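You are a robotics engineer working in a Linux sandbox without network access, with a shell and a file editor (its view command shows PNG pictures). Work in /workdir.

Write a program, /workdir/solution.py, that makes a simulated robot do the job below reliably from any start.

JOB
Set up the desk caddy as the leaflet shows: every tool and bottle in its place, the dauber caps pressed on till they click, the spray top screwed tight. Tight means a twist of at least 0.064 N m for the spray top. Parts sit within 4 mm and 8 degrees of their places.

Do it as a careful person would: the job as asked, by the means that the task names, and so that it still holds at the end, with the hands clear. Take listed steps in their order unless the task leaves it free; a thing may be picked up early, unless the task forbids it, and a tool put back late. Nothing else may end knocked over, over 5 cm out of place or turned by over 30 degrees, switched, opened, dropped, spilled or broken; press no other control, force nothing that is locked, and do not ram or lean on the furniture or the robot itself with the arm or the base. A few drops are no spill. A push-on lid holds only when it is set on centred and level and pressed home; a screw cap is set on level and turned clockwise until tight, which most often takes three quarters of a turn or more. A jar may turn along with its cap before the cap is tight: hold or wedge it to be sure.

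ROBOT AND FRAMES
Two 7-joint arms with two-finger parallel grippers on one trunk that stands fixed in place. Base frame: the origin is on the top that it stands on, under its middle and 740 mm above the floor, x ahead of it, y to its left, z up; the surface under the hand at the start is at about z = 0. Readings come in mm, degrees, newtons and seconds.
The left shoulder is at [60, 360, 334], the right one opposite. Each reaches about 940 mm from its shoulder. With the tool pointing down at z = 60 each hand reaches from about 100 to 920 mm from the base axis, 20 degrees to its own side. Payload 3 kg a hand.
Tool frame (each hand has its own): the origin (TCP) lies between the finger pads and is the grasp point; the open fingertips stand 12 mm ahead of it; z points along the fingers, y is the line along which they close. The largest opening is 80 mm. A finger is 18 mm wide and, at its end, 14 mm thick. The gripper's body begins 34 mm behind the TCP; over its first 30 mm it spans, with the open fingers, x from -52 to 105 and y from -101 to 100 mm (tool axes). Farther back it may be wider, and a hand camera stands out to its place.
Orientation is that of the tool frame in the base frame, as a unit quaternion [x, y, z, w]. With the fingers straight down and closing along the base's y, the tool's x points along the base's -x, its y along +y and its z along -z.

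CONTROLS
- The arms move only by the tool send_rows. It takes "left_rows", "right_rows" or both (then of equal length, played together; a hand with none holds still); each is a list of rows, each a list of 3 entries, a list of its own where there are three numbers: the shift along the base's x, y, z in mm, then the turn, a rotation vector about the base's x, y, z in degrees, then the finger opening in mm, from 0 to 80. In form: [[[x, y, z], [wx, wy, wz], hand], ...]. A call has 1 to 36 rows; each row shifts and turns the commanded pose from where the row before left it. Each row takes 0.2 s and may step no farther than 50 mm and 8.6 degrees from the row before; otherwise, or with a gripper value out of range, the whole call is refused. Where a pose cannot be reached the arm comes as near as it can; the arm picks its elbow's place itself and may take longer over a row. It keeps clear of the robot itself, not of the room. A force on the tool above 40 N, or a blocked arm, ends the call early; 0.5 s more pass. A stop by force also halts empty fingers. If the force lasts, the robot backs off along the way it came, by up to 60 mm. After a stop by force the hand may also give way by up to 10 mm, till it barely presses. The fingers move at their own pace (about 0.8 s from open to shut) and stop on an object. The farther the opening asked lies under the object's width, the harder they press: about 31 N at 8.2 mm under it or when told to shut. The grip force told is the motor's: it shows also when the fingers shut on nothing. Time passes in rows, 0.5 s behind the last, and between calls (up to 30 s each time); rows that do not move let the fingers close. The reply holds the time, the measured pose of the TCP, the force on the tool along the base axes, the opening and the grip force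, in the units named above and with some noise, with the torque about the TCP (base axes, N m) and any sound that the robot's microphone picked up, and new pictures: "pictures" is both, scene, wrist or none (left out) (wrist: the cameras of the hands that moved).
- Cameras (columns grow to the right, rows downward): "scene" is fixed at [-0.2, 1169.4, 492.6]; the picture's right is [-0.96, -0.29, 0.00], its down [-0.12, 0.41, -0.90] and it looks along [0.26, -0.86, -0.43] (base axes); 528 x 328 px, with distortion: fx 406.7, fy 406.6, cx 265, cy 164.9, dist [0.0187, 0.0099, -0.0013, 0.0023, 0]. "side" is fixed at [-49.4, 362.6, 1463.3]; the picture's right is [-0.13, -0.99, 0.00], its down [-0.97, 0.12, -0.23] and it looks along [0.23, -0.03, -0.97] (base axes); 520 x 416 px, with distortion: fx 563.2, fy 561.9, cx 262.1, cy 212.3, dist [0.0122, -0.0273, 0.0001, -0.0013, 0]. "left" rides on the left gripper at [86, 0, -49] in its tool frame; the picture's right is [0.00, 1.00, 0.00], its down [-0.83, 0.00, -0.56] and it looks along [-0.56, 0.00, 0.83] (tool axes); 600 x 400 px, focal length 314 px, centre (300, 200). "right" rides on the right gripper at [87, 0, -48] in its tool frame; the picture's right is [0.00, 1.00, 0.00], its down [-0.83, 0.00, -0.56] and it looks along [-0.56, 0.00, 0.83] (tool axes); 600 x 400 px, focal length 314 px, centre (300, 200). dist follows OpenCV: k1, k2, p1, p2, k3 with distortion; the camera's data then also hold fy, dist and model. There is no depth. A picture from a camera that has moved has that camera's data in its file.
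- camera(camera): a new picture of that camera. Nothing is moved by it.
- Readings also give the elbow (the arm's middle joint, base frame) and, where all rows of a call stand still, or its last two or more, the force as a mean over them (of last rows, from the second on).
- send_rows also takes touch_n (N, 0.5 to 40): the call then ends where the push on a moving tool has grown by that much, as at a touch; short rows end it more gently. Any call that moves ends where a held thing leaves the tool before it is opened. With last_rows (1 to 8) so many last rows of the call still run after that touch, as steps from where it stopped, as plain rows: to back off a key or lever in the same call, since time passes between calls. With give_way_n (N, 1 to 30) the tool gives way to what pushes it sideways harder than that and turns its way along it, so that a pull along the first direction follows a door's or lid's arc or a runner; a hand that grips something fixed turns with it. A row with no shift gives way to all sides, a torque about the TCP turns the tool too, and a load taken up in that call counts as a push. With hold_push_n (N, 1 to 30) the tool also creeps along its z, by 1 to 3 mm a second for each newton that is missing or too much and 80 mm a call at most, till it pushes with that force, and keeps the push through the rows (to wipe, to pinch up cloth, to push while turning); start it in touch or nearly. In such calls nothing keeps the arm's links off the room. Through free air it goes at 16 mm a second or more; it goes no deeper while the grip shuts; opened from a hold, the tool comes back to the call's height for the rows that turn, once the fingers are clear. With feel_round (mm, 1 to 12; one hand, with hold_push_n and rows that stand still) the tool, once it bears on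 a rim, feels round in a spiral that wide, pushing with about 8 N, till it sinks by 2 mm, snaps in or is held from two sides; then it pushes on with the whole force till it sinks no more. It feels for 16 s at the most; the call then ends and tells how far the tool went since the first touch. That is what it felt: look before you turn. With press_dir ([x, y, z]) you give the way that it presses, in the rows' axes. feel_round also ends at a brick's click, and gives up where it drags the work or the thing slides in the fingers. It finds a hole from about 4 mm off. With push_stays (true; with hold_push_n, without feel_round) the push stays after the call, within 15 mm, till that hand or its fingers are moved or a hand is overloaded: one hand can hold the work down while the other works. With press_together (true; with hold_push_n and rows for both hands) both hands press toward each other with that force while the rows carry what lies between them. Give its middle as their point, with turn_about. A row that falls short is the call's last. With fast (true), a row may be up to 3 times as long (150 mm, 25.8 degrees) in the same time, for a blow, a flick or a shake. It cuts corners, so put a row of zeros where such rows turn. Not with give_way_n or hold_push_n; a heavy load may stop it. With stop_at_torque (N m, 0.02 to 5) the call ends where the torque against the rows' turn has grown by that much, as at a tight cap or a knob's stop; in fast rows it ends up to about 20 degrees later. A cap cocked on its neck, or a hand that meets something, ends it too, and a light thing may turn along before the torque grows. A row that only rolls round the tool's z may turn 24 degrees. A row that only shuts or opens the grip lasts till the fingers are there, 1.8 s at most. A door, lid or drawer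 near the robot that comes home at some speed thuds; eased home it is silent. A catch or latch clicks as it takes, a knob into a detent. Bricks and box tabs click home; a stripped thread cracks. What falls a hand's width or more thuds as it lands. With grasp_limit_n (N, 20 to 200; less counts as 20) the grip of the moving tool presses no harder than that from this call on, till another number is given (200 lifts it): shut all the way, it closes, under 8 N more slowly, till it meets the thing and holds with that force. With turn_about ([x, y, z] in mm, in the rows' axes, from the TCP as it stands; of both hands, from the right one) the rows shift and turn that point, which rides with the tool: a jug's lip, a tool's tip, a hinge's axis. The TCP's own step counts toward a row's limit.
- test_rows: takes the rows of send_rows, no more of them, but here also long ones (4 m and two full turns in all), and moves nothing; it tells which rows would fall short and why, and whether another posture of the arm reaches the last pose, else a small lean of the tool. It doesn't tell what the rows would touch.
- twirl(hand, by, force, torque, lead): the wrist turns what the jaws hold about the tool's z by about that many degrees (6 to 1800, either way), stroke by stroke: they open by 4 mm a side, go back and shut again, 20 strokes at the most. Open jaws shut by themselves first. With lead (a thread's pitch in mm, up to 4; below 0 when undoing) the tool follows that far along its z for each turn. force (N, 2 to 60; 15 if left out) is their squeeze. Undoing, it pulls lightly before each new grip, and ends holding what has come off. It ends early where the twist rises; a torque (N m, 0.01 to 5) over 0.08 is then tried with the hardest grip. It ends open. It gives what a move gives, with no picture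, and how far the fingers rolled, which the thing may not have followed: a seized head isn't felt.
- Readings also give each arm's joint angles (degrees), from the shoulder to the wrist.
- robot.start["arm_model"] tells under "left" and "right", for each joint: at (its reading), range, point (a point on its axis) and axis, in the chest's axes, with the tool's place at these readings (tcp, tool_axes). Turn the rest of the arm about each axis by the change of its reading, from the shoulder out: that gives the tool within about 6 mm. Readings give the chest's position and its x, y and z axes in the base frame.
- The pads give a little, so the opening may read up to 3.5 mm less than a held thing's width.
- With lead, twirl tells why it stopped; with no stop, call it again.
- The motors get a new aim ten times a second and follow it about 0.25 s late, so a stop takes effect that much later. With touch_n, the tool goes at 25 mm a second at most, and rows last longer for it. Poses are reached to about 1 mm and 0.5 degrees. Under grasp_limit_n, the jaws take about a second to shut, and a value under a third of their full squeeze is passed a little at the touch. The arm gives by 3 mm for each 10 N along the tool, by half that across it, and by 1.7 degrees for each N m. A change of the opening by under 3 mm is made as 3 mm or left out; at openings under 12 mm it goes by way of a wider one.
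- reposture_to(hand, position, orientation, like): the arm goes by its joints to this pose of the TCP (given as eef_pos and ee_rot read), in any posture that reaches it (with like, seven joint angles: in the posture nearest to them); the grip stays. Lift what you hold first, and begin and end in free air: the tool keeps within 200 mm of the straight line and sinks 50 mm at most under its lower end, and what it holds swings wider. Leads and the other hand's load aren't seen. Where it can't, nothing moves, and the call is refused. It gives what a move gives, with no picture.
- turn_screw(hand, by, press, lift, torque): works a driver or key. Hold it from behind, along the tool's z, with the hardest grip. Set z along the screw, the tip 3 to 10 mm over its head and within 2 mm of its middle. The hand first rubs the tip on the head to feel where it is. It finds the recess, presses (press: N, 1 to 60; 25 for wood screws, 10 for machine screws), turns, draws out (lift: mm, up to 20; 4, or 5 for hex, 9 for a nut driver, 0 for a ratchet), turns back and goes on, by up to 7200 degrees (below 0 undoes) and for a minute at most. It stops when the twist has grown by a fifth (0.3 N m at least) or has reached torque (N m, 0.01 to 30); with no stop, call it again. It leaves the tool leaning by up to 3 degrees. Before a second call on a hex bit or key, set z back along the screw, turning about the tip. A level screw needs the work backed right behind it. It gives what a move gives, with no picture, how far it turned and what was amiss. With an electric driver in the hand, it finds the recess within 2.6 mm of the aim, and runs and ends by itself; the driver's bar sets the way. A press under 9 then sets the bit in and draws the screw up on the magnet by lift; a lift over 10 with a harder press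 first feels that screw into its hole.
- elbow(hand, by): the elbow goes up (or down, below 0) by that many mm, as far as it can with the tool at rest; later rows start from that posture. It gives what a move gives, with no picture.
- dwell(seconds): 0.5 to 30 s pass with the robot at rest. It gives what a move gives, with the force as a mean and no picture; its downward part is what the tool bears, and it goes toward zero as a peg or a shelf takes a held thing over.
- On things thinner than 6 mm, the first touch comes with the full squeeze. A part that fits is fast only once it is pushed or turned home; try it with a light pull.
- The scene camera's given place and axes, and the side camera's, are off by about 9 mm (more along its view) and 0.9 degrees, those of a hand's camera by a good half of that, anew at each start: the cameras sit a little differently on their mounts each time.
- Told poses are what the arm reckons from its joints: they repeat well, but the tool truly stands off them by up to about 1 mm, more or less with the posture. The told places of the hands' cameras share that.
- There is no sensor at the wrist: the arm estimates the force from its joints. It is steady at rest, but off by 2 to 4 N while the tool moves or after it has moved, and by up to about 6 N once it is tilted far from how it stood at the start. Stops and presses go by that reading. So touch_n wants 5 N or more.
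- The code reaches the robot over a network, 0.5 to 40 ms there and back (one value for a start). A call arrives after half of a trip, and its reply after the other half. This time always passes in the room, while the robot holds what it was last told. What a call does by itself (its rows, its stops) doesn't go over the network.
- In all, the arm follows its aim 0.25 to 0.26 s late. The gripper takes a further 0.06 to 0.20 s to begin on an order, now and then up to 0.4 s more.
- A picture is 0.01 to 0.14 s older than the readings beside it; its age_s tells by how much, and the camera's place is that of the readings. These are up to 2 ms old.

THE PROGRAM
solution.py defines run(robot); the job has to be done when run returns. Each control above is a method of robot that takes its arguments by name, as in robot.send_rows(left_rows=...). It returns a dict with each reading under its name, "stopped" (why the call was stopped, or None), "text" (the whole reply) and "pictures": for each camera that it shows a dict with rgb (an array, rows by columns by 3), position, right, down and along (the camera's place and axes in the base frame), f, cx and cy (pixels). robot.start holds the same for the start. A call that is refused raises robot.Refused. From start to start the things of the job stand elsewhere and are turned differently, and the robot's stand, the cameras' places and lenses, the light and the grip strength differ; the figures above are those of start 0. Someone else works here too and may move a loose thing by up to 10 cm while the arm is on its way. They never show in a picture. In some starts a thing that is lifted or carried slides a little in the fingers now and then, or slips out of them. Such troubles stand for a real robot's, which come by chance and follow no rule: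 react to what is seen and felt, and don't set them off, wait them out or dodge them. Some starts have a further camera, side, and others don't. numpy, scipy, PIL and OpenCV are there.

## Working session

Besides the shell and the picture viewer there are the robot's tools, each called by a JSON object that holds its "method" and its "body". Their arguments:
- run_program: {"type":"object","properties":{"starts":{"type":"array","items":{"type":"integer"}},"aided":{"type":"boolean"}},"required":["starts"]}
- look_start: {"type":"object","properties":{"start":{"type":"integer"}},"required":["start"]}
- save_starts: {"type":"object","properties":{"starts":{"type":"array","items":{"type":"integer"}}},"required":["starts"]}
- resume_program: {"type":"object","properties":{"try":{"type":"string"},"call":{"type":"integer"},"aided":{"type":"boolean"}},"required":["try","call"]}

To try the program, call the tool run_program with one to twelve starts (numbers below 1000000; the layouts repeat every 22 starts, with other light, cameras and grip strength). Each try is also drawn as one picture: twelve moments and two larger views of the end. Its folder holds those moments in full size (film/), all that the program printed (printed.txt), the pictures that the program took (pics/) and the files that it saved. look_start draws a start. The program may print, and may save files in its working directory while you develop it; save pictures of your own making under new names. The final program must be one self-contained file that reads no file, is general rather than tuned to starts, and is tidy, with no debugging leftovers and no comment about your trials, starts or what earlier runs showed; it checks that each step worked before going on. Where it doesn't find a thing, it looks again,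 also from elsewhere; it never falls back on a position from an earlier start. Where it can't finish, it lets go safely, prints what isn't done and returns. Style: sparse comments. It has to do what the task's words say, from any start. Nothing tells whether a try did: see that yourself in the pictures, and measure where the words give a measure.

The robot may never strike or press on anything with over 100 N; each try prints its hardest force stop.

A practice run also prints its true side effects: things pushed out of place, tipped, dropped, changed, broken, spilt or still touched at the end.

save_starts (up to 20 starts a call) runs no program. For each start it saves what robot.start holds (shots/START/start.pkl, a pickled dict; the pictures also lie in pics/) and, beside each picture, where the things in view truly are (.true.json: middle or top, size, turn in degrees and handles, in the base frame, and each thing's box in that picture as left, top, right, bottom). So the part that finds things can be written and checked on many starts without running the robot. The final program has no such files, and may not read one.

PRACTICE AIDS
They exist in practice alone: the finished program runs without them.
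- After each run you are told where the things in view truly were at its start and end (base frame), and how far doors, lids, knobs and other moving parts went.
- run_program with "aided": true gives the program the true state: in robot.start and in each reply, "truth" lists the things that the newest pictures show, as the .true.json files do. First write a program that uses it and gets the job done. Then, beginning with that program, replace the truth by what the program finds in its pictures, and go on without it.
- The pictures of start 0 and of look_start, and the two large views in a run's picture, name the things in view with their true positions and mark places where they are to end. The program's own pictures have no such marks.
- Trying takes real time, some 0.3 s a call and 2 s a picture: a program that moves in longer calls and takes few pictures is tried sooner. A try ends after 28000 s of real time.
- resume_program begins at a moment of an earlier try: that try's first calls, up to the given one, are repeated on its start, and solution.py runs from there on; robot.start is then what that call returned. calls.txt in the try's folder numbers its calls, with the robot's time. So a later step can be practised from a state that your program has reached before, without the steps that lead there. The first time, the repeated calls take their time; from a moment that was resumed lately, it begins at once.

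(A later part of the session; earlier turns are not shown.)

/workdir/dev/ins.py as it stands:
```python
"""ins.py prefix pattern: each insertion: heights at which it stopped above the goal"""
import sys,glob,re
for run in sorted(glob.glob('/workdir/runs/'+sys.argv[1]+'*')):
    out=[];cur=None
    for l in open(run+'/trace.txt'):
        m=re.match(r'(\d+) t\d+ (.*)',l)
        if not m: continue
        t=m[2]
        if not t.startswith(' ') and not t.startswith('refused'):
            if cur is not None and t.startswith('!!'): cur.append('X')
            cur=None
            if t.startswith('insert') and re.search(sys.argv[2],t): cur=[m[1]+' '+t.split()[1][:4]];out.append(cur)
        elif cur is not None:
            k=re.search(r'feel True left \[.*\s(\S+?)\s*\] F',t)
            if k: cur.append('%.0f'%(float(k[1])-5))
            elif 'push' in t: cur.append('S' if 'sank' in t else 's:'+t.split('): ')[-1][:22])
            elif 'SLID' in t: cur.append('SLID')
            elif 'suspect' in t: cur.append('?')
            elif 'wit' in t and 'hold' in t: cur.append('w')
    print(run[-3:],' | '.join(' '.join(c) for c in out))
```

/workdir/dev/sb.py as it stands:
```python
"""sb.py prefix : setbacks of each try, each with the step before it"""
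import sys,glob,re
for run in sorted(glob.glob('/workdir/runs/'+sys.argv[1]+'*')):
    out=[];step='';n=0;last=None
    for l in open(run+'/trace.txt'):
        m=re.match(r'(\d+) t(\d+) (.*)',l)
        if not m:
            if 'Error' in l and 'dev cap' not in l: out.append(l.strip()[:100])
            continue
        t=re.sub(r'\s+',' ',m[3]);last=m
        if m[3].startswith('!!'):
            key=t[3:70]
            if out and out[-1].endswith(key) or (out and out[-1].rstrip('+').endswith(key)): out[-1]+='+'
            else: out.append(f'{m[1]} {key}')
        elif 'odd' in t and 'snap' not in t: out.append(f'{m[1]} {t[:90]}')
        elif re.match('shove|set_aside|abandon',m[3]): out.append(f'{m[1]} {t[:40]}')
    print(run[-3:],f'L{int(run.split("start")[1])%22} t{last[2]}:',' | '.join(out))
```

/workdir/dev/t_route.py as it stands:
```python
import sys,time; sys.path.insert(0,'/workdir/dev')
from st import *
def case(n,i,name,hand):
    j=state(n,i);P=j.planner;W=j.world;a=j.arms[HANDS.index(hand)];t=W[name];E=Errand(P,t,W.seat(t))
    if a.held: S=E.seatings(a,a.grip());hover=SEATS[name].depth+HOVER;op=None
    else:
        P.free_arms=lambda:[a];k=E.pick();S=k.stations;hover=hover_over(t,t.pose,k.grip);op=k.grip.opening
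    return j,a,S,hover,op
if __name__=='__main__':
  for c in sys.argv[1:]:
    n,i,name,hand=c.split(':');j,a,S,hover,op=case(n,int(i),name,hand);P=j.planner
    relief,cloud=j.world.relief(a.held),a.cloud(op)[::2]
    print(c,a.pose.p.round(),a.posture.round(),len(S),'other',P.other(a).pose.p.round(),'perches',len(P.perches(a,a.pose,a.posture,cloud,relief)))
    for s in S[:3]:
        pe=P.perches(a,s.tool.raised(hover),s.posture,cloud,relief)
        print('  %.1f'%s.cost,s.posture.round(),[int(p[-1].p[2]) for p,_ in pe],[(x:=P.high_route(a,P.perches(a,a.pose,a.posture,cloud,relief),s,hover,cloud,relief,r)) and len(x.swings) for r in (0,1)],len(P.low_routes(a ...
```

{"method": "run_program", "body": {"starts": [276,277,278,279,280,281,282,283,284,285,286,287], "aided": true}}

```text
start 276: the program ran to its end; ended at 1248 s after 667 calls; force stops 0; side effects: caddy mop is still touched; picture: runs/034_start276/film.png
truly, at the start (base frame, mm): desk caddy middle [299.0, 87.0, 15.0], turned -89.0 degrees; spotted cup middle [433.0, 179.0, 39.0], turned -72.0 degrees; dome brush middle [559.0, -195.0, 28.0], turned 40.0 degrees; caddy divider middle [466.0, -48.0, 44.0], turned -109.0 degrees; pocket ruler middle [321.0, 372.0, 16.0], turned -165.0 degrees; paper creaser middle [403.0, 404.0, 17.0], turned -165.0 degrees; black dauber middle [460.0, -248.0, 39.0], turned -45.0 degrees; teal dauber middle [112.0, -99.0, 39.0], turned 107.0 degrees; pink dauber middle [205.0, -235.0, 39.0], turned 154.0 degrees; spritz bottle middle [381.0, -109.0, 40.0], turned -45.0 degrees; mini mister middle [318.0, -98.0, 41.0], turned 46.0 degrees; stamp scrubber middle [83.0, -38.0, 31.0], turned 33.0 degrees; mop brush middle [279.0, 354.0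, 20.0], turned -165.0 degrees; glue pen middle [361.0, 397.0, 20.0], turned -165.0 degrees; detail brush middle [449.0, 408.0, 19.0], turned -165.0 degrees; dauber cap middle [122.0, -167.0, 10.0], turned 93.0 degrees
truly, at the end (base frame, mm): desk caddy middle [300.0, 86.0, 15.0], turned -89.0 degrees; spotted cup middle [335.0, 191.0, 45.0], turned -89.0 degrees; dome brush middle [255.0, 193.0, 34.0], turned 70.0 degrees; caddy divider middle [300.0, 106.0, 46.0], turned -179.0 degrees; pocket ruler middle [321.0, 372.0, 16.0], turned -165.0 degrees; paper creaser middle [403.0, 404.0, 17.0], turned -165.0 degrees; black dauber middle [343.0, 70.0, 45.0], turned 50.0 degrees; teal dauber middle [343.0, 21.0, 45.0], turned 143.0 degrees; pink dauber middle [638.0, 459.0, 17.0], turned -9.0 degrees; spritz bottle middle [260.0, 70.0, 46.0], turned -9.0 degrees; mini mister middle [261.0, 20.0, 47.0], turned 47.0 degrees; stamp scrubber middle [261.0, -31.0, 37.0], turned -12.0 degrees; mop brush middle [279.0, 353.0, 52.0], turned -165.0 degrees; glue pen middle [322.0, 170.0, 73.0], turned 75.0 degrees; detail brush middle [335.0, 193.0, 85.0], turned 129.0 degrees; dauber cap middle [343.0, 21.0, 80.0], turned 93.0 degrees
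CRASH RuntimeError('dev cap')

start 277: the program ran to its end; ended at 1438 s after 743 calls; force stops 0; side effects: none; picture: runs/034_start277/film.png
truly, at the start (base frame, mm): desk caddy middle [318.0, 7.0, 15.0], turned -90.0 degrees; spotted cup middle [599.0, 285.0, 39.0], turned 18.0 degrees; dome brush middle [473.0, 55.0, 28.0], turned 83.0 degrees; caddy divider middle [475.0, -72.0, 44.0], turned -100.0 degrees; pocket ruler middle [273.0, 303.0, 16.0], turned -175.0 degrees; paper creaser middle [360.0, 320.0, 17.0], turned -175.0 degrees; black dauber middle [64.0, -179.0, 39.0], turned -101.0 degrees; teal dauber middle [252.0, -226.0, 39.0], turned 177.0 degrees; pink dauber middle [455.0, -351.0, 39.0], turned -116.0 degrees; spritz bottle middle [360.0, -344.0, 40.0], turned 90.0 degrees; mini mister middle [165.0, -274.0, 41.0], turned -179.0 degrees; stamp scrubber middle [540.0, -326.0, 31.0], turned 28.0 degrees; mop brush middle [228.0, 292.0, 20.0], turned -175.0 degrees; glue pen middle [317.0, 320.0, 20.0], turned -175.0 degrees; detail brush middle [405.0, 316.0, 19.0], turned -175.0 degrees; dauber cap middle [391.0, -183.0, 10.0], turned -164.0 degrees
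truly, at the end (base frame, mm): desk caddy middle [316.0, 8.0, 15.0], turned -90.0 degrees; spotted cup middle [599.0, 285.0, 39.0], turned 18.0 degrees; dome brush middle [273.0, 115.0, 34.0], turned -6.0 degrees; caddy divider middle [317.0, 27.0, 46.0], turned 180.0 degrees; pocket ruler middle [459.0, -127.0, 20.0], turned -9.0 degrees; paper creaser middle [292.0, 60.0, 71.0], turned -90.0 degrees; black dauber middle [358.0, -8.0, 45.0], turned 124.0 degrees; teal dauber middle [359.0, -59.0, 45.0], turned 154.0 degrees; pink dauber middle [359.0, -108.0, 45.0], turned 129.0 degrees; spritz bottle middle [276.0, -8.0, 46.0], turned 16.0 degrees; mini mister middle [277.0, -59.0, 47.0], turned 0.0 degrees; stamp scrubber middle [277.0, -108.0, 37.0], turned -136.0 degrees; mop brush middle [228.0, 292.0, 20.0], turned -175.0 degrees; glue pen middle [317.0, 320.0, 20.0], turned -175.0 degrees; detail brush middle [405.0, 316.0, 19.0], turned -175.0 degrees; dauber cap middle [359.0, -108.0, 80.0], turned -179.0 degrees
743 Not done: cup, glue pen, detail brush, mop brush, ruler

start 278: the program ran to its end; ended at 962 s after 544 calls; force stops 0; side effects: caddy mop is still touched; picture: runs/034_start278/film.png
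truly, at the start (base frame, mm): desk caddy middle [313.0, 327.0, 15.0], turned -89.0 degrees; spotted cup middle [520.0, 654.0, 39.0], turned -123.0 degrees; dome brush middle [424.0, 39.0, 28.0], turned -85.0 degrees; caddy divider middle [441.0, 180.0, 44.0], turned -99.0 degrees; pocket ruler middle [255.0, 639.0, 16.0], turned 170.0 degrees; paper creaser middle [343.0, 635.0, 17.0], turned 170.0 degrees; black dauber middle [506.0, -19.0, 39.0], turned 178.0 degrees; teal dauber middle [454.0, 388.0, 39.0], turned 74.0 degrees; pink dauber middle [224.0, 23.0, 39.0], turned 102.0 degrees; spritz bottle middle [86.0, 136.0, 40.0], turned -17.0 degrees; mini mister middle [269.0, -43.0, 41.0], turned 163.0 degrees; stamp scrubber middle [180.0, 208.0, 31.0], turned 60.0 degrees; mop brush middle [209.0, 640.0, 20.0], turned 170.0 degrees; glue pen middle [301.0, 646.0, 20.0], turned 170.0 degrees; detail brush middle [386.0, 620.0, 19.0], turned 170.0 degrees; dauber cap middle [214.0, 130.0, 10.0], turned 2.0 degrees
truly, at the end (base frame, mm): desk caddy middle [314.0, 325.0, 15.0], turned -89.0 degrees; spotted cup middle [348.0, 429.0, 45.0], turned -89.0 degrees; dome brush middle [269.0, 432.0, 34.0], turned 36.0 degrees; caddy divider middle [314.0, 345.0, 46.0], turned -179.0 degrees; pocket ruler middle [257.0, 639.0, 16.0], turned 171.0 degrees; paper creaser middle [345.0, 635.0, 17.0], turned 171.0 degrees; black dauber middle [356.0, 311.0, 45.0], turned 95.0 degrees; teal dauber middle [357.0, 260.0, 45.0], turned 90.0 degrees; pink dauber middle [357.0, 209.0, 45.0], turned 63.0 degrees; spritz bottle middle [274.0, 309.0, 46.0], turned -31.0 degrees; mini mister middle [275.0, 260.0, 47.0], turned 29.0 degrees; stamp scrubber middle [275.0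, 209.0, 37.0], turned 16.0 degrees; mop brush middle [286.0, 770.0, 420.0], turned 162.0 degrees; glue pen middle [336.0, 409.0, 73.0], turned 90.0 degrees; detail brush middle [349.0, 432.0, 85.0], turned 143.0 degrees; dauber cap middle [356.0, 311.0, 80.0], turned 9.0 degrees
CRASH RuntimeError('dev cap')

start 279: the program ran to its end; ended at 955 s after 352 calls; force stops 0; side effects: caddy black is still touched; picture: runs/034_start279/film.png
truly, at the start (base frame, mm): desk caddy middle [335.0, 204.0, 15.0], turned -94.0 degrees; spotted cup middle [482.0, 309.0, 39.0], turned -99.0 degrees; dome brush middle [416.0, -75.0, 28.0], turned -156.0 degrees; caddy divider middle [480.0, 153.0, 44.0], turned -92.0 degrees; pocket ruler middle [335.0, 500.0, 16.0], turned 178.0 degrees; paper creaser middle [423.0, 507.0, 17.0], turned 178.0 degrees; black dauber middle [338.0, -121.0, 39.0], turned -174.0 degrees; teal dauber middle [457.0, 3.0, 39.0], turned -179.0 degrees; pink dauber middle [298.0, -28.0, 39.0], turned 141.0 degrees; spritz bottle middle [552.0, -205.0, 40.0], turned 177.0 degrees; mini mister middle [476.0, -150.0, 41.0], turned 69.0 degrees; stamp scrubber middle [80.0, 113.0, 31.0], turned -108.0 degrees; mop brush middle [290.0, 494.0, 20.0], turned 178.0 degrees; glue pen middle [381.0, 512.0, 20.0], turned 178.0 degrees; detail brush middle [468.0, 498.0, 19.0], turned 178.0 degrees; dauber cap middle [160.0, 273.0, 10.0], turned -59.0 degrees
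truly, at the end (base frame, mm): desk caddy middle [334.0, 204.0, 15.0], turned -94.0 degrees; spotted cup middle [482.0, 309.0, 39.0], turned -99.0 degrees; dome brush middle [416.0, -75.0, 28.0], turned -156.0 degrees; caddy divider middle [334.0, 220.0, 32.0], turned 174.0 degrees; pocket ruler middle [335.0, 500.0, 16.0], turned 178.0 degrees; paper creaser middle [423.0, 507.0, 17.0], turned 178.0 degrees; black dauber middle [295.0, 214.0, 93.0], turned -145.0 degrees; teal dauber middle [457.0, 3.0, 39.0], turned -179.0 degrees; pink dauber middle [298.0, -28.0, 39.0], turned 141.0 degrees; spritz bottle middle [552.0, -205.0, 40.0], turned 177.0 degrees; mini mister middle [476.0, -150.0, 41.0], turned 69.0 degrees; stamp scrubber middle [80.0, 113.0, 31.0], turned -108.0 degrees; mop brush middle [290.0, 494.0, 20.0], turned 178.0 degrees; glue pen middle [381.0, 512.0, 20.0], turned 178.0 degrees; detail brush middle [468.0, 498.0, 19.0], turned 178.0 degrees; dauber cap middle [160.0, 273.0, 10.0], turned -59.0 degrees
CRASH RuntimeError('dev cap')

start 280: the program ran to its end; ended at 1517 s after 796 calls; force stops 0; side effects: none; picture: runs/034_start280/film.png
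truly, at the start (base frame, mm): desk caddy middle [209.0, 118.0, 15.0], turned -173.0 degrees; spotted cup middle [439.0, 200.0, 39.0], turned -57.0 degrees; dome brush middle [453.0, -67.0, 28.0], turned 112.0 degrees; caddy divider middle [440.0, 56.0, 44.0], turned -78.0 degrees; pocket ruler middle [327.0, 431.0, 16.0], turned 166.0 degrees; paper creaser middle [415.0, 419.0, 17.0], turned 166.0 degrees; black dauber middle [549.0, -231.0, 39.0], turned -169.0 degrees; teal dauber middle [164.0, -62.0, 39.0], turned 118.0 degrees; pink dauber middle [180.0, -232.0, 39.0], turned 155.0 degrees; spritz bottle middle [492.0, -157.0, 40.0], turned -2.0 degrees; mini mister middle [326.0, -20.0, 41.0], turned 111.0 degrees; stamp scrubber middle [305.0, -119.0, 31.0], turned 42.0 degrees; mop brush middle [282.0, 435.0, 20.0], turned 166.0 degrees; glue pen middle [374.0, 433.0, 20.0], turned 166.0 degrees; detail brush middle [457.0, 401.0, 19.0], turned 166.0 degrees; dauber cap middle [243.0, -138.0, 10.0], turned -54.0 degrees
truly, at the end (base frame, mm): desk caddy middle [209.0, 118.0, 15.0], turned -173.0 degrees; spotted cup middle [316.0, 97.0, 45.0], turned -157.0 degrees; dome brush middle [311.0, 175.0, 34.0], turned -77.0 degrees; caddy divider middle [229.0, 121.0, 46.0], turned -83.0 degrees; pocket ruler middle [254.0, 184.0, 81.0], turned -173.0 degrees; paper creaser middle [259.0, 148.0, 71.0], turned 7.0 degrees; black dauber middle [198.0, 75.0, 45.0], turned 107.0 degrees; teal dauber middle [149.0, 68.0, 45.0], turned -100.0 degrees; pink dauber middle [99.0, 62.0, 45.0], turned 92.0 degrees; spritz bottle middle [189.0, 156.0, 46.0], turned -175.0 degrees; mini mister middle [138.0, 151.0, 47.0], turned -93.0 degrees; stamp scrubber middle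 [89.0, 144.0, 37.0], turned 108.0 degrees; mop brush middle [303.0, 77.0, 94.0], turned -2.0 degrees; glue pen middle [292.0, 102.0, 73.0], turned 126.0 degrees; detail brush middle [317.0, 98.0, 85.0], turned 22.0 degrees; dauber cap middle [149.0, 68.0, 80.0], turned -167.0 degrees
796 The caddy is set up.

start 281: the program ran to its end; ended at 1219 s after 594 calls; force stops 0; side effects: caddy mop is still touched; picture: runs/034_start281/film.png
truly, at the start (base frame, mm): desk caddy middle [308.0, 330.0, 15.0], turned -90.0 degrees; spotted cup middle [445.0, 444.0, 39.0], turned -73.0 degrees; dome brush middle [138.0, 132.0, 28.0], turned -6.0 degrees; caddy divider middle [429.0, 259.0, 44.0], turned -87.0 degrees; pocket ruler middle [181.0, 658.0, 16.0], turned 150.0 degrees; paper creaser middle [262.0, 624.0, 17.0], turned 150.0 degrees; black dauber middle [318.0, 127.0, 39.0], turned -56.0 degrees; teal dauber middle [171.0, 202.0, 39.0], turned -159.0 degrees; pink dauber middle [201.0, -16.0, 39.0], turned 158.0 degrees; spritz bottle middle [85.0, -13.0, 40.0], turned -100.0 degrees; mini mister middle [260.0, 47.0, 41.0], turned -68.0 degrees; stamp scrubber middle [224.0, -78.0, 31.0], turned -161.0 degrees; mop brush middle [138.0, 674.0, 20.0], turned 150.0 degrees; glue pen middle [227.0, 648.0, 20.0], turned 150.0 degrees; detail brush middle [298.0, 595.0, 19.0], turned 150.0 degrees; dauber cap middle [181.0, 276.0, 10.0], turned -30.0 degrees
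truly, at the end (base frame, mm): desk caddy middle [308.0, 330.0, 15.0], turned -90.0 degrees; spotted cup middle [343.0, 434.0, 45.0], turned -90.0 degrees; dome brush middle [265.0, 438.0, 34.0], turned 115.0 degrees; caddy divider middle [309.0, 351.0, 46.0], turned -180.0 degrees; pocket ruler middle [181.0, 658.0, 16.0], turned 150.0 degrees; paper creaser middle [262.0, 624.0, 17.0], turned 150.0 degrees; black dauber middle [350.0, 315.0, 45.0], turned 35.0 degrees; teal dauber middle [350.0, 264.0, 45.0], turned 156.0 degrees; pink dauber middle [350.0, 215.0, 45.0], turned 158.0 degrees; spritz bottle middle [85.0, -13.0, 40.0], turned -100.0 degrees; mini mister middle [267.0, 265.0, 47.0], turned 157.0 degrees; stamp scrubber middle [268.0, 214.0, 37.0], turned -12.0 degrees; mop brush middle [154.0, 743.0, 420.0], turned 146.0 degrees; glue pen middle [329.0, 415.0, 73.0], turned 167.0 degrees; detail brush middle [343.0, 438.0, 85.0], turned 145.0 degrees; dauber cap middle [350.0, 215.0, 80.0], turned -150.0 degrees
CRASH RuntimeError('dev cap')

start 282: the program ran to its end; ended at 1379 s after 629 calls; force stops 0; side effects: none; picture: runs/034_start282/film.png
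truly, at the start (base frame, mm): desk caddy middle [304.0, 313.0, 15.0], turned -87.0 degrees; spotted cup middle [539.0, 633.0, 39.0], turned -136.0 degrees; dome brush middle [539.0, 26.0, 28.0], turned 30.0 degrees; caddy divider middle [451.0, 279.0, 44.0], turned -92.0 degrees; pocket ruler middle [234.0, 579.0, 16.0], turned 170.0 degrees; paper creaser middle [323.0, 574.0, 17.0], turned 170.0 degrees; black dauber middle [388.0, 45.0, 39.0], turned 94.0 degrees; teal dauber middle [122.0, 118.0, 39.0], turned 105.0 degrees; pink dauber middle [321.0, 79.0, 39.0], turned -37.0 degrees; spritz bottle middle [257.0, 34.0, 40.0], turned 39.0 degrees; mini mister middle [537.0, -53.0, 41.0], turned -94.0 degrees; stamp scrubber middle [331.0, -51.0, 31.0], turned 176.0 degrees; mop brush middle [189.0, 580.0, 20.0], turned 170.0 degrees; glue pen middle [281.0, 585.0, 20.0], turned 170.0 degrees; detail brush middle [366.0, 559.0, 19.0], turned 170.0 degrees; dauber cap middle [454.0, 119.0, 10.0], turned -12.0 degrees
truly, at the end (base frame, mm): desk caddy middle [304.0, 314.0, 15.0], turned -86.0 degrees; spotted cup middle [334.0, 421.0, 45.0], turned -88.0 degrees; dome brush middle [254.0, 421.0, 34.0], turned -131.0 degrees; caddy divider middle [303.0, 334.0, 46.0], turned 4.0 degrees; pocket ruler middle [238.0, 362.0, 81.0], turned -86.0 degrees; paper creaser middle [276.0, 364.0, 71.0], turned -87.0 degrees; black dauber middle [347.0, 301.0, 45.0], turned 7.0 degrees; teal dauber middle [349.0, 251.0, 45.0], turned 79.0 degrees; pink dauber middle [352.0, 201.0, 45.0], turned -34.0 degrees; spritz bottle middle [265.0, 295.0, 46.0], turned 27.0 degrees; mini mister middle [268.0, 246.0, 47.0], turned -90.0 degrees; stamp scrubber middle [271.0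, 196.0, 37.0], turned -15.0 degrees; mop brush middle [348.0, 401.0, 94.0], turned 75.0 degrees; glue pen middle [322.0, 401.0, 73.0], turned 95.0 degrees; detail brush middle [334.0, 422.0, 85.0], turned 101.0 degrees; dauber cap middle [349.0, 251.0, 80.0], turned 36.0 degrees
629 Not done: spray top

start 283: the program ran to its end; ended at 1583 s after 720 calls; force stops 2, the hardest at 57 N; side effects: none; picture: runs/034_start283/film.png
truly, at the start (base frame, mm): desk caddy middle [316.0, 442.0, 15.0], turned -85.0 degrees; spotted cup middle [470.0, 539.0, 39.0], turned 3.0 degrees; dome brush middle [489.0, 221.0, 28.0], turned -89.0 degrees; caddy divider middle [459.0, 385.0, 44.0], turned -91.0 degrees; pocket ruler middle [224.0, 726.0, 16.0], turned 171.0 degrees; paper creaser middle [313.0, 723.0, 17.0], turned 171.0 degrees; black dauber middle [272.0, 61.0, 39.0], turned 46.0 degrees; teal dauber middle [325.0, 140.0, 39.0], turned 111.0 degrees; pink dauber middle [436.0, 129.0, 39.0], turned 134.0 degrees; spritz bottle middle [288.0, 252.0, 40.0], turned 27.0 degrees; mini mister middle [610.0, 157.0, 41.0], turned -51.0 degrees; stamp scrubber middle [639.0, 269.0, 31.0], turned -1.0 degrees; mop brush middle [179.0, 725.0, 20.0], turned 171.0 degrees; glue pen middle [271.0, 733.0, 20.0], turned 171.0 degrees; detail brush middle [356.0, 708.0, 19.0], turned 171.0 degrees; dauber cap middle [160.0, 243.0, 10.0], turned -12.0 degrees
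truly, at the end (base frame, mm): desk caddy middle [316.0, 442.0, 15.0], turned -85.0 degrees; spotted cup middle [343.0, 549.0, 45.0], turned -86.0 degrees; dome brush middle [264.0, 548.0, 34.0], turned -10.0 degrees; caddy divider middle [314.0, 462.0, 46.0], turned 5.0 degrees; pocket ruler middle [456.0, 116.0, 2.0], turned -1.0 degrees; paper creaser middle [287.0, 492.0, 71.0], turned -85.0 degrees; black dauber middle [359.0, 429.0, 45.0], turned 52.0 degrees; teal dauber middle [363.0, 380.0, 45.0], turned 86.0 degrees; pink dauber middle [367.0, 330.0, 45.0], turned 154.0 degrees; spritz bottle middle [276.0, 423.0, 46.0], turned 1.0 degrees; mini mister middle [281.0, 374.0, 47.0], turned 30.0 degrees; stamp scrubber middle [284.0, 323.0, 37.0], turned 48.0 degrees; mop brush middle [358.0, 529.0, 94.0], turned 83.0 degrees; glue pen middle [332.0, 528.0, 73.0], turned -175.0 degrees; detail brush middle [344.0, 552.0, 85.0], turned 135.0 degrees; dauber cap middle [363.0, 380.0, 80.0], turned -20.0 degrees
CRASH RuntimeError('dev cap')

start 284: the program ran to its end; ended at 1520 s after 788 calls; force stops 0; side effects: none; picture: runs/034_start284/film.png
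truly, at the start (base frame, mm): desk caddy middle [333.0, 130.0, 15.0], turned -90.0 degrees; spotted cup middle [558.0, 447.0, 39.0], turned -126.0 degrees; dome brush middle [90.0, -57.0, 28.0], turned 116.0 degrees; caddy divider middle [471.0, 131.0, 44.0], turned -72.0 degrees; pocket ruler middle [314.0, 453.0, 16.0], turned 164.0 degrees; paper creaser middle [402.0, 439.0, 17.0], turned 164.0 degrees; black dauber middle [125.0, -169.0, 39.0], turned 176.0 degrees; teal dauber middle [285.0, -60.0, 39.0], turned 106.0 degrees; pink dauber middle [464.0, -54.0, 39.0], turned 89.0 degrees; spritz bottle middle [399.0, -94.0, 40.0], turned -94.0 degrees; mini mister middle [374.0, -180.0, 41.0], turned 27.0 degrees; stamp scrubber middle [277.0, -229.0, 31.0], turned -88.0 degrees; mop brush middle [269.0, 458.0, 20.0], turned 164.0 degrees; glue pen middle [362.0, 454.0, 20.0], turned 164.0 degrees; detail brush middle [443.0, 419.0, 19.0], turned 164.0 degrees; dauber cap middle [181.0, 50.0, 10.0], turned -161.0 degrees
truly, at the end (base frame, mm): desk caddy middle [335.0, 129.0, 15.0], turned -90.0 degrees; spotted cup middle [371.0, 233.0, 45.0], turned -90.0 degrees; dome brush middle [291.0, 236.0, 34.0], turned 177.0 degrees; caddy divider middle [335.0, 149.0, 46.0], turned 0.0 degrees; pocket ruler middle [275.0, 181.0, 81.0], turned -90.0 degrees; paper creaser middle [311.0, 181.0, 71.0], turned 90.0 degrees; black dauber middle [377.0, 113.0, 45.0], turned 14.0 degrees; teal dauber middle [376.0, 63.0, 45.0], turned 121.0 degrees; pink dauber middle [377.0, 13.0, 45.0], turned 127.0 degrees; spritz bottle middle [295.0, 113.0, 46.0], turned 179.0 degrees; mini mister middle [295.0, 62.0, 47.0], turned 42.0 degrees; stamp scrubber middle [295.0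, 13.0, 37.0], turned -148.0 degrees; mop brush middle [384.0, 213.0, 94.0], turned 172.0 degrees; glue pen middle [358.0, 213.0, 73.0], turned 90.0 degrees; detail brush middle [371.0, 236.0, 85.0], turned 128.0 degrees; dauber cap middle [377.0, 13.0, 80.0], turned -120.0 degrees
788 The caddy is set up.

start 285: the program ran to its end; ended at 1722 s after 875 calls; force stops 0; side effects: none; picture: runs/034_start285/film.png
truly, at the start (base frame, mm): desk caddy middle [301.0, -159.0, 15.0], turned -93.0 degrees; spotted cup middle [454.0, -59.0, 39.0], turned 143.0 degrees; dome brush middle [481.0, -479.0, 28.0], turned 3.0 degrees; caddy divider middle [467.0, -242.0, 44.0], turned -62.0 degrees; pocket ruler middle [194.0, 114.0, 16.0], turned 164.0 degrees; paper creaser middle [281.0, 98.0, 17.0], turned 164.0 degrees; black dauber middle [615.0, -433.0, 39.0], turned 141.0 degrees; teal dauber middle [503.0, -378.0, 39.0], turned -120.0 degrees; pink dauber middle [334.0, -379.0, 39.0], turned -7.0 degrees; spritz bottle middle [398.0, -354.0, 40.0], turned 29.0 degrees; mini mister middle [263.0, -347.0, 41.0], turned 148.0 degrees; stamp scrubber middle [101.0, -490.0, 31.0], turned 75.0 degrees; mop brush middle [149.0, 120.0, 20.0], turned 163.0 degrees; glue pen middle [241.0, 114.0, 20.0], turned 164.0 degrees; detail brush middle [323.0, 78.0, 19.0], turned 164.0 degrees; dauber cap middle [85.0, -223.0, 10.0], turned -76.0 degrees
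truly, at the end (base frame, mm): desk caddy middle [301.0, -160.0, 15.0], turned -93.0 degrees; spotted cup middle [343.0, -58.0, 45.0], turned -94.0 degrees; dome brush middle [264.0, -50.0, 34.0], turned -90.0 degrees; caddy divider middle [303.0, -140.0, 46.0], turned -3.0 degrees; pocket ruler middle [244.0, -106.0, 81.0], turned -93.0 degrees; paper creaser middle [279.0, -107.0, 71.0], turned -93.0 degrees; black dauber middle [342.0, -179.0, 45.0], turned -150.0 degrees; teal dauber middle [339.0, -229.0, 45.0], turned 29.0 degrees; pink dauber middle [337.0, -278.0, 45.0], turned -54.0 degrees; spritz bottle middle [259.0, -174.0, 46.0], turned 123.0 degrees; mini mister middle [258.0, -225.0, 47.0], turned -126.0 degrees; stamp scrubber middle [256.0, -275.0, 37.0], turned -45.0 degrees; mop brush middle [354.0, -79.0, 94.0], turned 34.0 degrees; glue pen middle [328.0, -77.0, 73.0], turned 147.0 degrees; detail brush middle [343.0, -56.0, 85.0], turned 139.0 degrees; dauber cap middle [342.0, -179.0, 80.0], turned -48.0 degrees
875 The caddy is set up.

start 286: the program ran to its end; ended at 2104 s after 992 calls; force stops 0; side effects: none; picture: runs/034_start286/film.png
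truly, at the start (base frame, mm): desk caddy middle [320.0, 344.0, 15.0], turned -91.0 degrees; spotted cup middle [456.0, 462.0, 39.0], turned -85.0 degrees; dome brush middle [184.0, 210.0, 28.0], turned -17.0 degrees; caddy divider middle [444.0, 296.0, 44.0], turned -86.0 degrees; pocket ruler middle [256.0, 636.0, 16.0], turned 176.0 degrees; paper creaser middle [345.0, 639.0, 17.0], turned 176.0 degrees; black dauber middle [443.0, -27.0, 39.0], turned 28.0 degrees; teal dauber middle [500.0, 126.0, 39.0], turned -143.0 degrees; pink dauber middle [519.0, 32.0, 39.0], turned -134.0 degrees; spritz bottle middle [530.0, -115.0, 40.0], turned -2.0 degrees; mini mister middle [437.0, 168.0, 41.0], turned -65.0 degrees; stamp scrubber middle [340.0, 137.0, 31.0], turned 5.0 degrees; mop brush middle [211.0, 632.0, 20.0], turned 176.0 degrees; glue pen middle [302.0, 646.0, 20.0], turned 176.0 degrees; detail brush middle [389.0, 629.0, 19.0], turned 176.0 degrees; dauber cap middle [159.0, 444.0, 10.0], turned 11.0 degrees
truly, at the end (base frame, mm): desk caddy middle [321.0, 345.0, 15.0], turned -91.0 degrees; spotted cup middle [359.0, 449.0, 45.0], turned -89.0 degrees; dome brush middle [280.0, 453.0, 34.0], turned 146.0 degrees; caddy divider middle [444.0, 296.0, 44.0], turned -86.0 degrees; pocket ruler middle [256.0, 636.0, 16.0], turned 176.0 degrees; paper creaser middle [345.0, 639.0, 17.0], turned 176.0 degrees; black dauber middle [363.0, 329.0, 45.0], turned 172.0 degrees; teal dauber middle [361.0, 278.0, 45.0], turned -80.0 degrees; pink dauber middle [361.0, 229.0, 45.0], turned -90.0 degrees; spritz bottle middle [281.0, 331.0, 46.0], turned -48.0 degrees; mini mister middle [279.0, 280.0, 47.0], turned 40.0 degrees; stamp scrubber middle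 [279.0, 229.0, 37.0], turned 34.0 degrees; mop brush middle [280.0, 42.0, 8.0], turned 179.0 degrees; glue pen middle [346.0, 429.0, 73.0], turned 162.0 degrees; detail brush middle [358.0, 452.0, 85.0], turned 146.0 degrees; dauber cap middle [148.0, 450.0, 10.0], turned 15.0 degrees
CRASH RuntimeError('dev cap')

start 287: the program ran to its end; ended at 2101 s after 1114 calls; force stops 0; side effects: caddy pen is still touched; picture: runs/034_start287/film.png
truly, at the start (base frame, mm): desk caddy middle [305.0, 309.0, 15.0], turned -91.0 degrees; spotted cup middle [456.0, 420.0, 39.0], turned -149.0 degrees; dome brush middle [135.0, 230.0, 28.0], turned 2.0 degrees; caddy divider middle [489.0, 257.0, 44.0], turned -82.0 degrees; pocket ruler middle [227.0, 643.0, 16.0], turned 176.0 degrees; paper creaser middle [315.0, 647.0, 17.0], turned 176.0 degrees; black dauber middle [384.0, -54.0, 39.0], turned 49.0 degrees; teal dauber middle [491.0, 104.0, 39.0], turned 56.0 degrees; pink dauber middle [494.0, 45.0, 39.0], turned 171.0 degrees; spritz bottle middle [138.0, 70.0, 40.0], turned 7.0 degrees; mini mister middle [126.0, 131.0, 41.0], turned 119.0 degrees; stamp scrubber middle [530.0, -35.0, 31.0], turned -82.0 degrees; mop brush middle [182.0, 638.0, 20.0], turned 176.0 degrees; glue pen middle [273.0, 654.0, 20.0], turned 176.0 degrees; detail brush middle [360.0, 637.0, 19.0], turned 176.0 degrees; dauber cap middle [182.0, 311.0, 10.0], turned 16.0 degrees
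truly, at the end (base frame, mm): desk caddy middle [306.0, 311.0, 15.0], turned -92.0 degrees; spotted cup middle [345.0, 413.0, 45.0], turned -92.0 degrees; dome brush middle [266.0, 420.0, 34.0], turned 150.0 degrees; caddy divider middle [306.0, 331.0, 46.0], turned 179.0 degrees; pocket ruler middle [227.0, 643.0, 16.0], turned 176.0 degrees; paper creaser middle [315.0, 647.0, 17.0], turned 176.0 degrees; black dauber middle [348.0, 295.0, 45.0], turned -135.0 degrees; teal dauber middle [347.0, 245.0, 45.0], turned 116.0 degrees; pink dauber middle [345.0, 194.0, 45.0], turned 169.0 degrees; mini mister middle [264.0, 246.0, 47.0], turned 118.0 degrees; stamp scrubber middle [263.0, 197.0, 37.0], turned 21.0 degrees; mop brush middle [182.0, 638.0, 20.0], turned 176.0 degrees; glue pen middle [331.0, 394.0, 170.0], turned 90.0 degrees; detail brush middle [360.0, 637.0, 19.0], turned 176.0 degrees; dauber cap middle [182.0, 315.0, 10.0], turned 15.0 degrees; dauber cap middle [348.0, 295.0, 80.0], turned 141.0 degrees
CRASH RuntimeError('dev cap')
```

```bash
cd /workdir
python dev/sb.py 034
```

```text
276 L12 t1227: 141  odd {'heard': 'thud'} | 141 pink dauber: it slipped out of the left hand | 185 pink dauber: the left hand finds no way there+++++ | 253  odd {'heard': 'thud'} | 253 pink dauber: it slipped out of the left hand | 261 pink dauber: no hand gets at it | 298 second cap: it isn't where it was | 663 mop brush: the right hand finds no way there++++
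277 L13 t1438: 503 cup: no hand gets at it | 566  odd {'heard': 'thud'} | 566 ruler: it slipped out of the right hand | 616 ruler: the ruler is nowhere to be seen | 625 cup: no hand gets at it | 673 ruler: the ruler is nowhere to be seen | 683 cup: no hand gets at it | 732 ruler: the ruler is nowhere to be seen | 743 Not done: cup, glue pen, detail brush, mop brush, ruler
278 L14 t962: 249 spray top: no hand gets at it | 277 dome brush: the left hand finds no way there | 400 mop brush: the left hand finds no way there++++++++++++
279 L15 t955: 97 divider: it won't go in+++++++ | 228 abandon divider | 244 black dauber: it won't go in++++++
280 L16 t1517: 608 creaser: there is nowhere to put it+++++++ | 608 abandon creaser | 749 creaser: it won't go in | 796 The caddy is set up.
281 L17 t1218: 218 third cap: the left hand finds no way there+++++++++++ | 425 spritz bottle: the spritz bottle is nowhere to be seen | 582 mop brush: the left hand finds no way there+
282 L18 t1379: 245 spray top: no hand gets at it | 419 creaser: the hands can't meet | 526  odd {'left hand out of reach, approached as far as the arm can': 'row 1 (row 1: joint 1,  | 527  odd {'left hand out of reach, approached as far as the arm can': 'row 11 (row 11: the arm | 527 ruler: the left hand met something | 605 spray top: no hand gets at it+ | 629 Not done: spray top
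283 L19 t1583: 116 teal dauber: it slipped out of the right hand | 300 spray top: no hand gets at it | 353 cup: the cup is nowhere to be seen | 438 ruler: the right hand finds no way there++ | 543 ruler: there is nowhere to put it+++++ | 543 abandon ruler | 557 spray top: no hand gets at it | 707 ruler: no hand gets at it | 720 spray top: no hand gets at it | 720 ruler: no hand gets at it
284 L20 t1520: 295 spray top: it isn't where it was | 545 mop brush: the left hand finds no way there+++ | 650 creaser: there is nowhere to put it+++++++ | 650 abandon creaser | 788 The caddy is set up.
285 L21 t1722: 174 first cap: the right hand finds no way there | 249 third cap: the right hand finds no way there++++++ | 732 mop brush: it isn't where it was | 875 The caddy is set up.
286 L0 t2104: 60 divider: no hand gets at it | 188 third cap: the left hand finds no way there | 188 shove third cap left [-40. 69. 0.] | 209 third cap: the left hand finds no way there | 209 shove third cap left [-104. 60. 0.] | 218  odd {'left hand out of reach, approached as far as the arm can': "row 7 (row 7: the arm w | 249 third cap: the left hand finds no way there+ | 268 shove third cap left [-104. 60. 0.] | 277  odd {'left hand out of reach, approached as far as the arm can': "row 4 (row 4: the arm w | 288 shove third cap left [-104. 60. 0.] | 297  odd {'left hand out of reach, approached as far as the arm can': "row 4 (row 4: the arm w | 308 shove third cap left [-104. 60. 0.] | 317  odd {'left hand out of reach, approached as far as the arm can': "row 4 (row 4: the arm w | 328 shove third cap left [-104. 60. 0.] | 337  odd {'left hand out of reach, approached as far as the arm can': "row 4 (row 4: the arm w | 348 shove third cap left [-104. 60. 0.] | 357  odd {'left hand out of reach, approached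 as far as the arm can': "row 4 (row 4: the arm w | 368 shove third cap left [-104. 60. 0.] | 377  odd {'left hand out of reach, approached as far as the arm can': "row 3 (row 3: the arm w | 388 shove third cap left [-104. 60. 0.] | 397  odd {'left hand out of reach, approached as far as the arm can': "row 4 (row 4: the arm w | 408 shove third cap left [-104. 60. 0.] | 417  odd {'left hand out of reach, approached as far as the arm can': "row 3 (row 3: the arm w | 428 shove third cap left [-104. 60. 0.] | 437  odd {'left hand out of reach, approached as far as the arm can': "row 4 (row 4: the arm w | 448 shove third cap left [-104. 60. 0.] | 457  odd {'left hand out of reach, approached as far as the arm can': "row 3 (row 3: the arm w | 468 shove third cap left [-104. 60. 0.] | 477  odd {'left hand out of reach, approached as far as the arm can': "row 4 (row 4: the arm w | 508 third cap: the left hand finds no way there | 508 shove third cap left [-104. 60. 0.] | 517  odd {'left hand out of reach, approached as far as the arm can': "row 4 (row 4: the arm w | 528 shove third cap left [-104. 60. 0.] | 537  odd {'left hand out of reach, approached as far as the arm can': "row 4 (row 4: the arm w | 548 shove third cap left [-104. 60. 0.] | 557  odd {'left hand out of reach, approached as far as the arm can': "row 4 (row 4: the arm w | 568 shove third cap left [-104. 60. 0.] | 577  odd {'left hand out of reach, approached as far as the arm can': "row 4 (row 4: the arm w | 588 shove third cap left [-104. 60. 0.] | 597  odd {'left hand out of reach, approached as far as the arm can': "row 4 (row 4: the arm w | 608 shove third cap left [-104. 60. 0.] | 618  odd {'left hand out of reach, approached as far as the arm can': "row 3 (row 3: the arm w
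287 L1 t2101: 60 set_aside third cap | 89 third cap: the left hand finds no way there | 115 third cap: the right hand finds no way there | 115 set_aside dome brush | 145 dome brush: the left hand finds no way there++++ | 223 third cap: the left hand finds no way there | 250 third cap: the right hand finds no way there | 250 shove third cap left [-40. -69. 0.] | 266  odd {'left hand out of reach, approached as far as the arm can': "row 4 (row 4: the arm w | 277 shove third cap left [-21. -77. 0.] | 305 third cap: the left hand finds no way there | 305 shove third cap left [ 0. 120. 0.] | 313  odd {'left hand out of reach, approached as far as the arm can': "row 5 (row 5: the arm w | 324 shove third cap left [ 0. 120. 0.] | 333  odd {'left hand out of reach, approached as far as the arm can': "row 5 (row 5: the arm w | 344 shove third cap left [ 0. 120. 0.] | 353  odd {'left hand out of reach, approached as far as the arm can': "row 4 (row 4: the arm w | 363 shove third cap left [ 0. 120. 0.] | 372  odd {'left hand out of reach, approached as far as the arm can': "row 4 (row 4: the arm w | 383 shove third cap left [ 0. 120. 0.] | 392  odd {'left hand out of reach, approached as far as the arm can': "row 4 (row 4: the arm w | 403 shove third cap left [ 0. 120. 0.] | 412  odd {'left hand out of reach, approached as far as the arm can': "row 4 (row 4: the arm w | 423 shove third cap left [ 0. 120. 0.] | 432  odd {'left hand out of reach, approached as far as the arm can': "row 4 (row 4: the arm w | 443 shove third cap left [ 0. 120. 0.] | 452  odd {'left hand out of reach, approached as far as the arm can': "row 4 (row 4: the arm w | 463 shove third cap left [ 0. 120. 0.] | 472  odd {'left hand out of reach, approached as far as the arm can': "row 4 (row 4: the arm w | 483 shove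 third cap left [ 0. 120. 0.] | 492  odd {'left hand out of reach, approached as far as the arm can': "row 4 (row 4: the arm w | 503 shove third cap left [ 0. 120. 0.] | 512  odd {'left hand out of reach, approached as far as the arm can': "row 4 (row 4: the arm w | 523 shove third cap left [ 0. 120. 0.] | 532  odd {'left hand out of reach, approached as far as the arm can': "row 4 (row 4: the arm w | 543 shove third cap left [ 0. 120. 0.] | 552  odd {'left hand out of reach, approached as far as the arm can': "row 4 (row 4: the arm w | 563 shove third cap left [ 0. 120. 0.] | 572  odd {'left hand out of reach, approached as far as the arm can': "row 4 (row 4: the arm w | 583 shove third cap left [ 0. 120. 0.] | 592  odd {'left hand out of reach, approached as far as the arm can': "row 4 (row 4: the arm w | 603 shove third cap left [ 0. 120. 0.] | 612  odd {'left hand out of reach, approached as far as the arm can': "row 4 (row 4: the arm w | 742 second cap: it won't go in | 757 third cap: no hand gets at it | 1018 dome brush: the left hand finds no way there+ | 1043  odd {'the left forearm leant on something, up to 9 N': ''} | 1044  odd {'the left forearm leant on something, up to 15 N': ''}
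```

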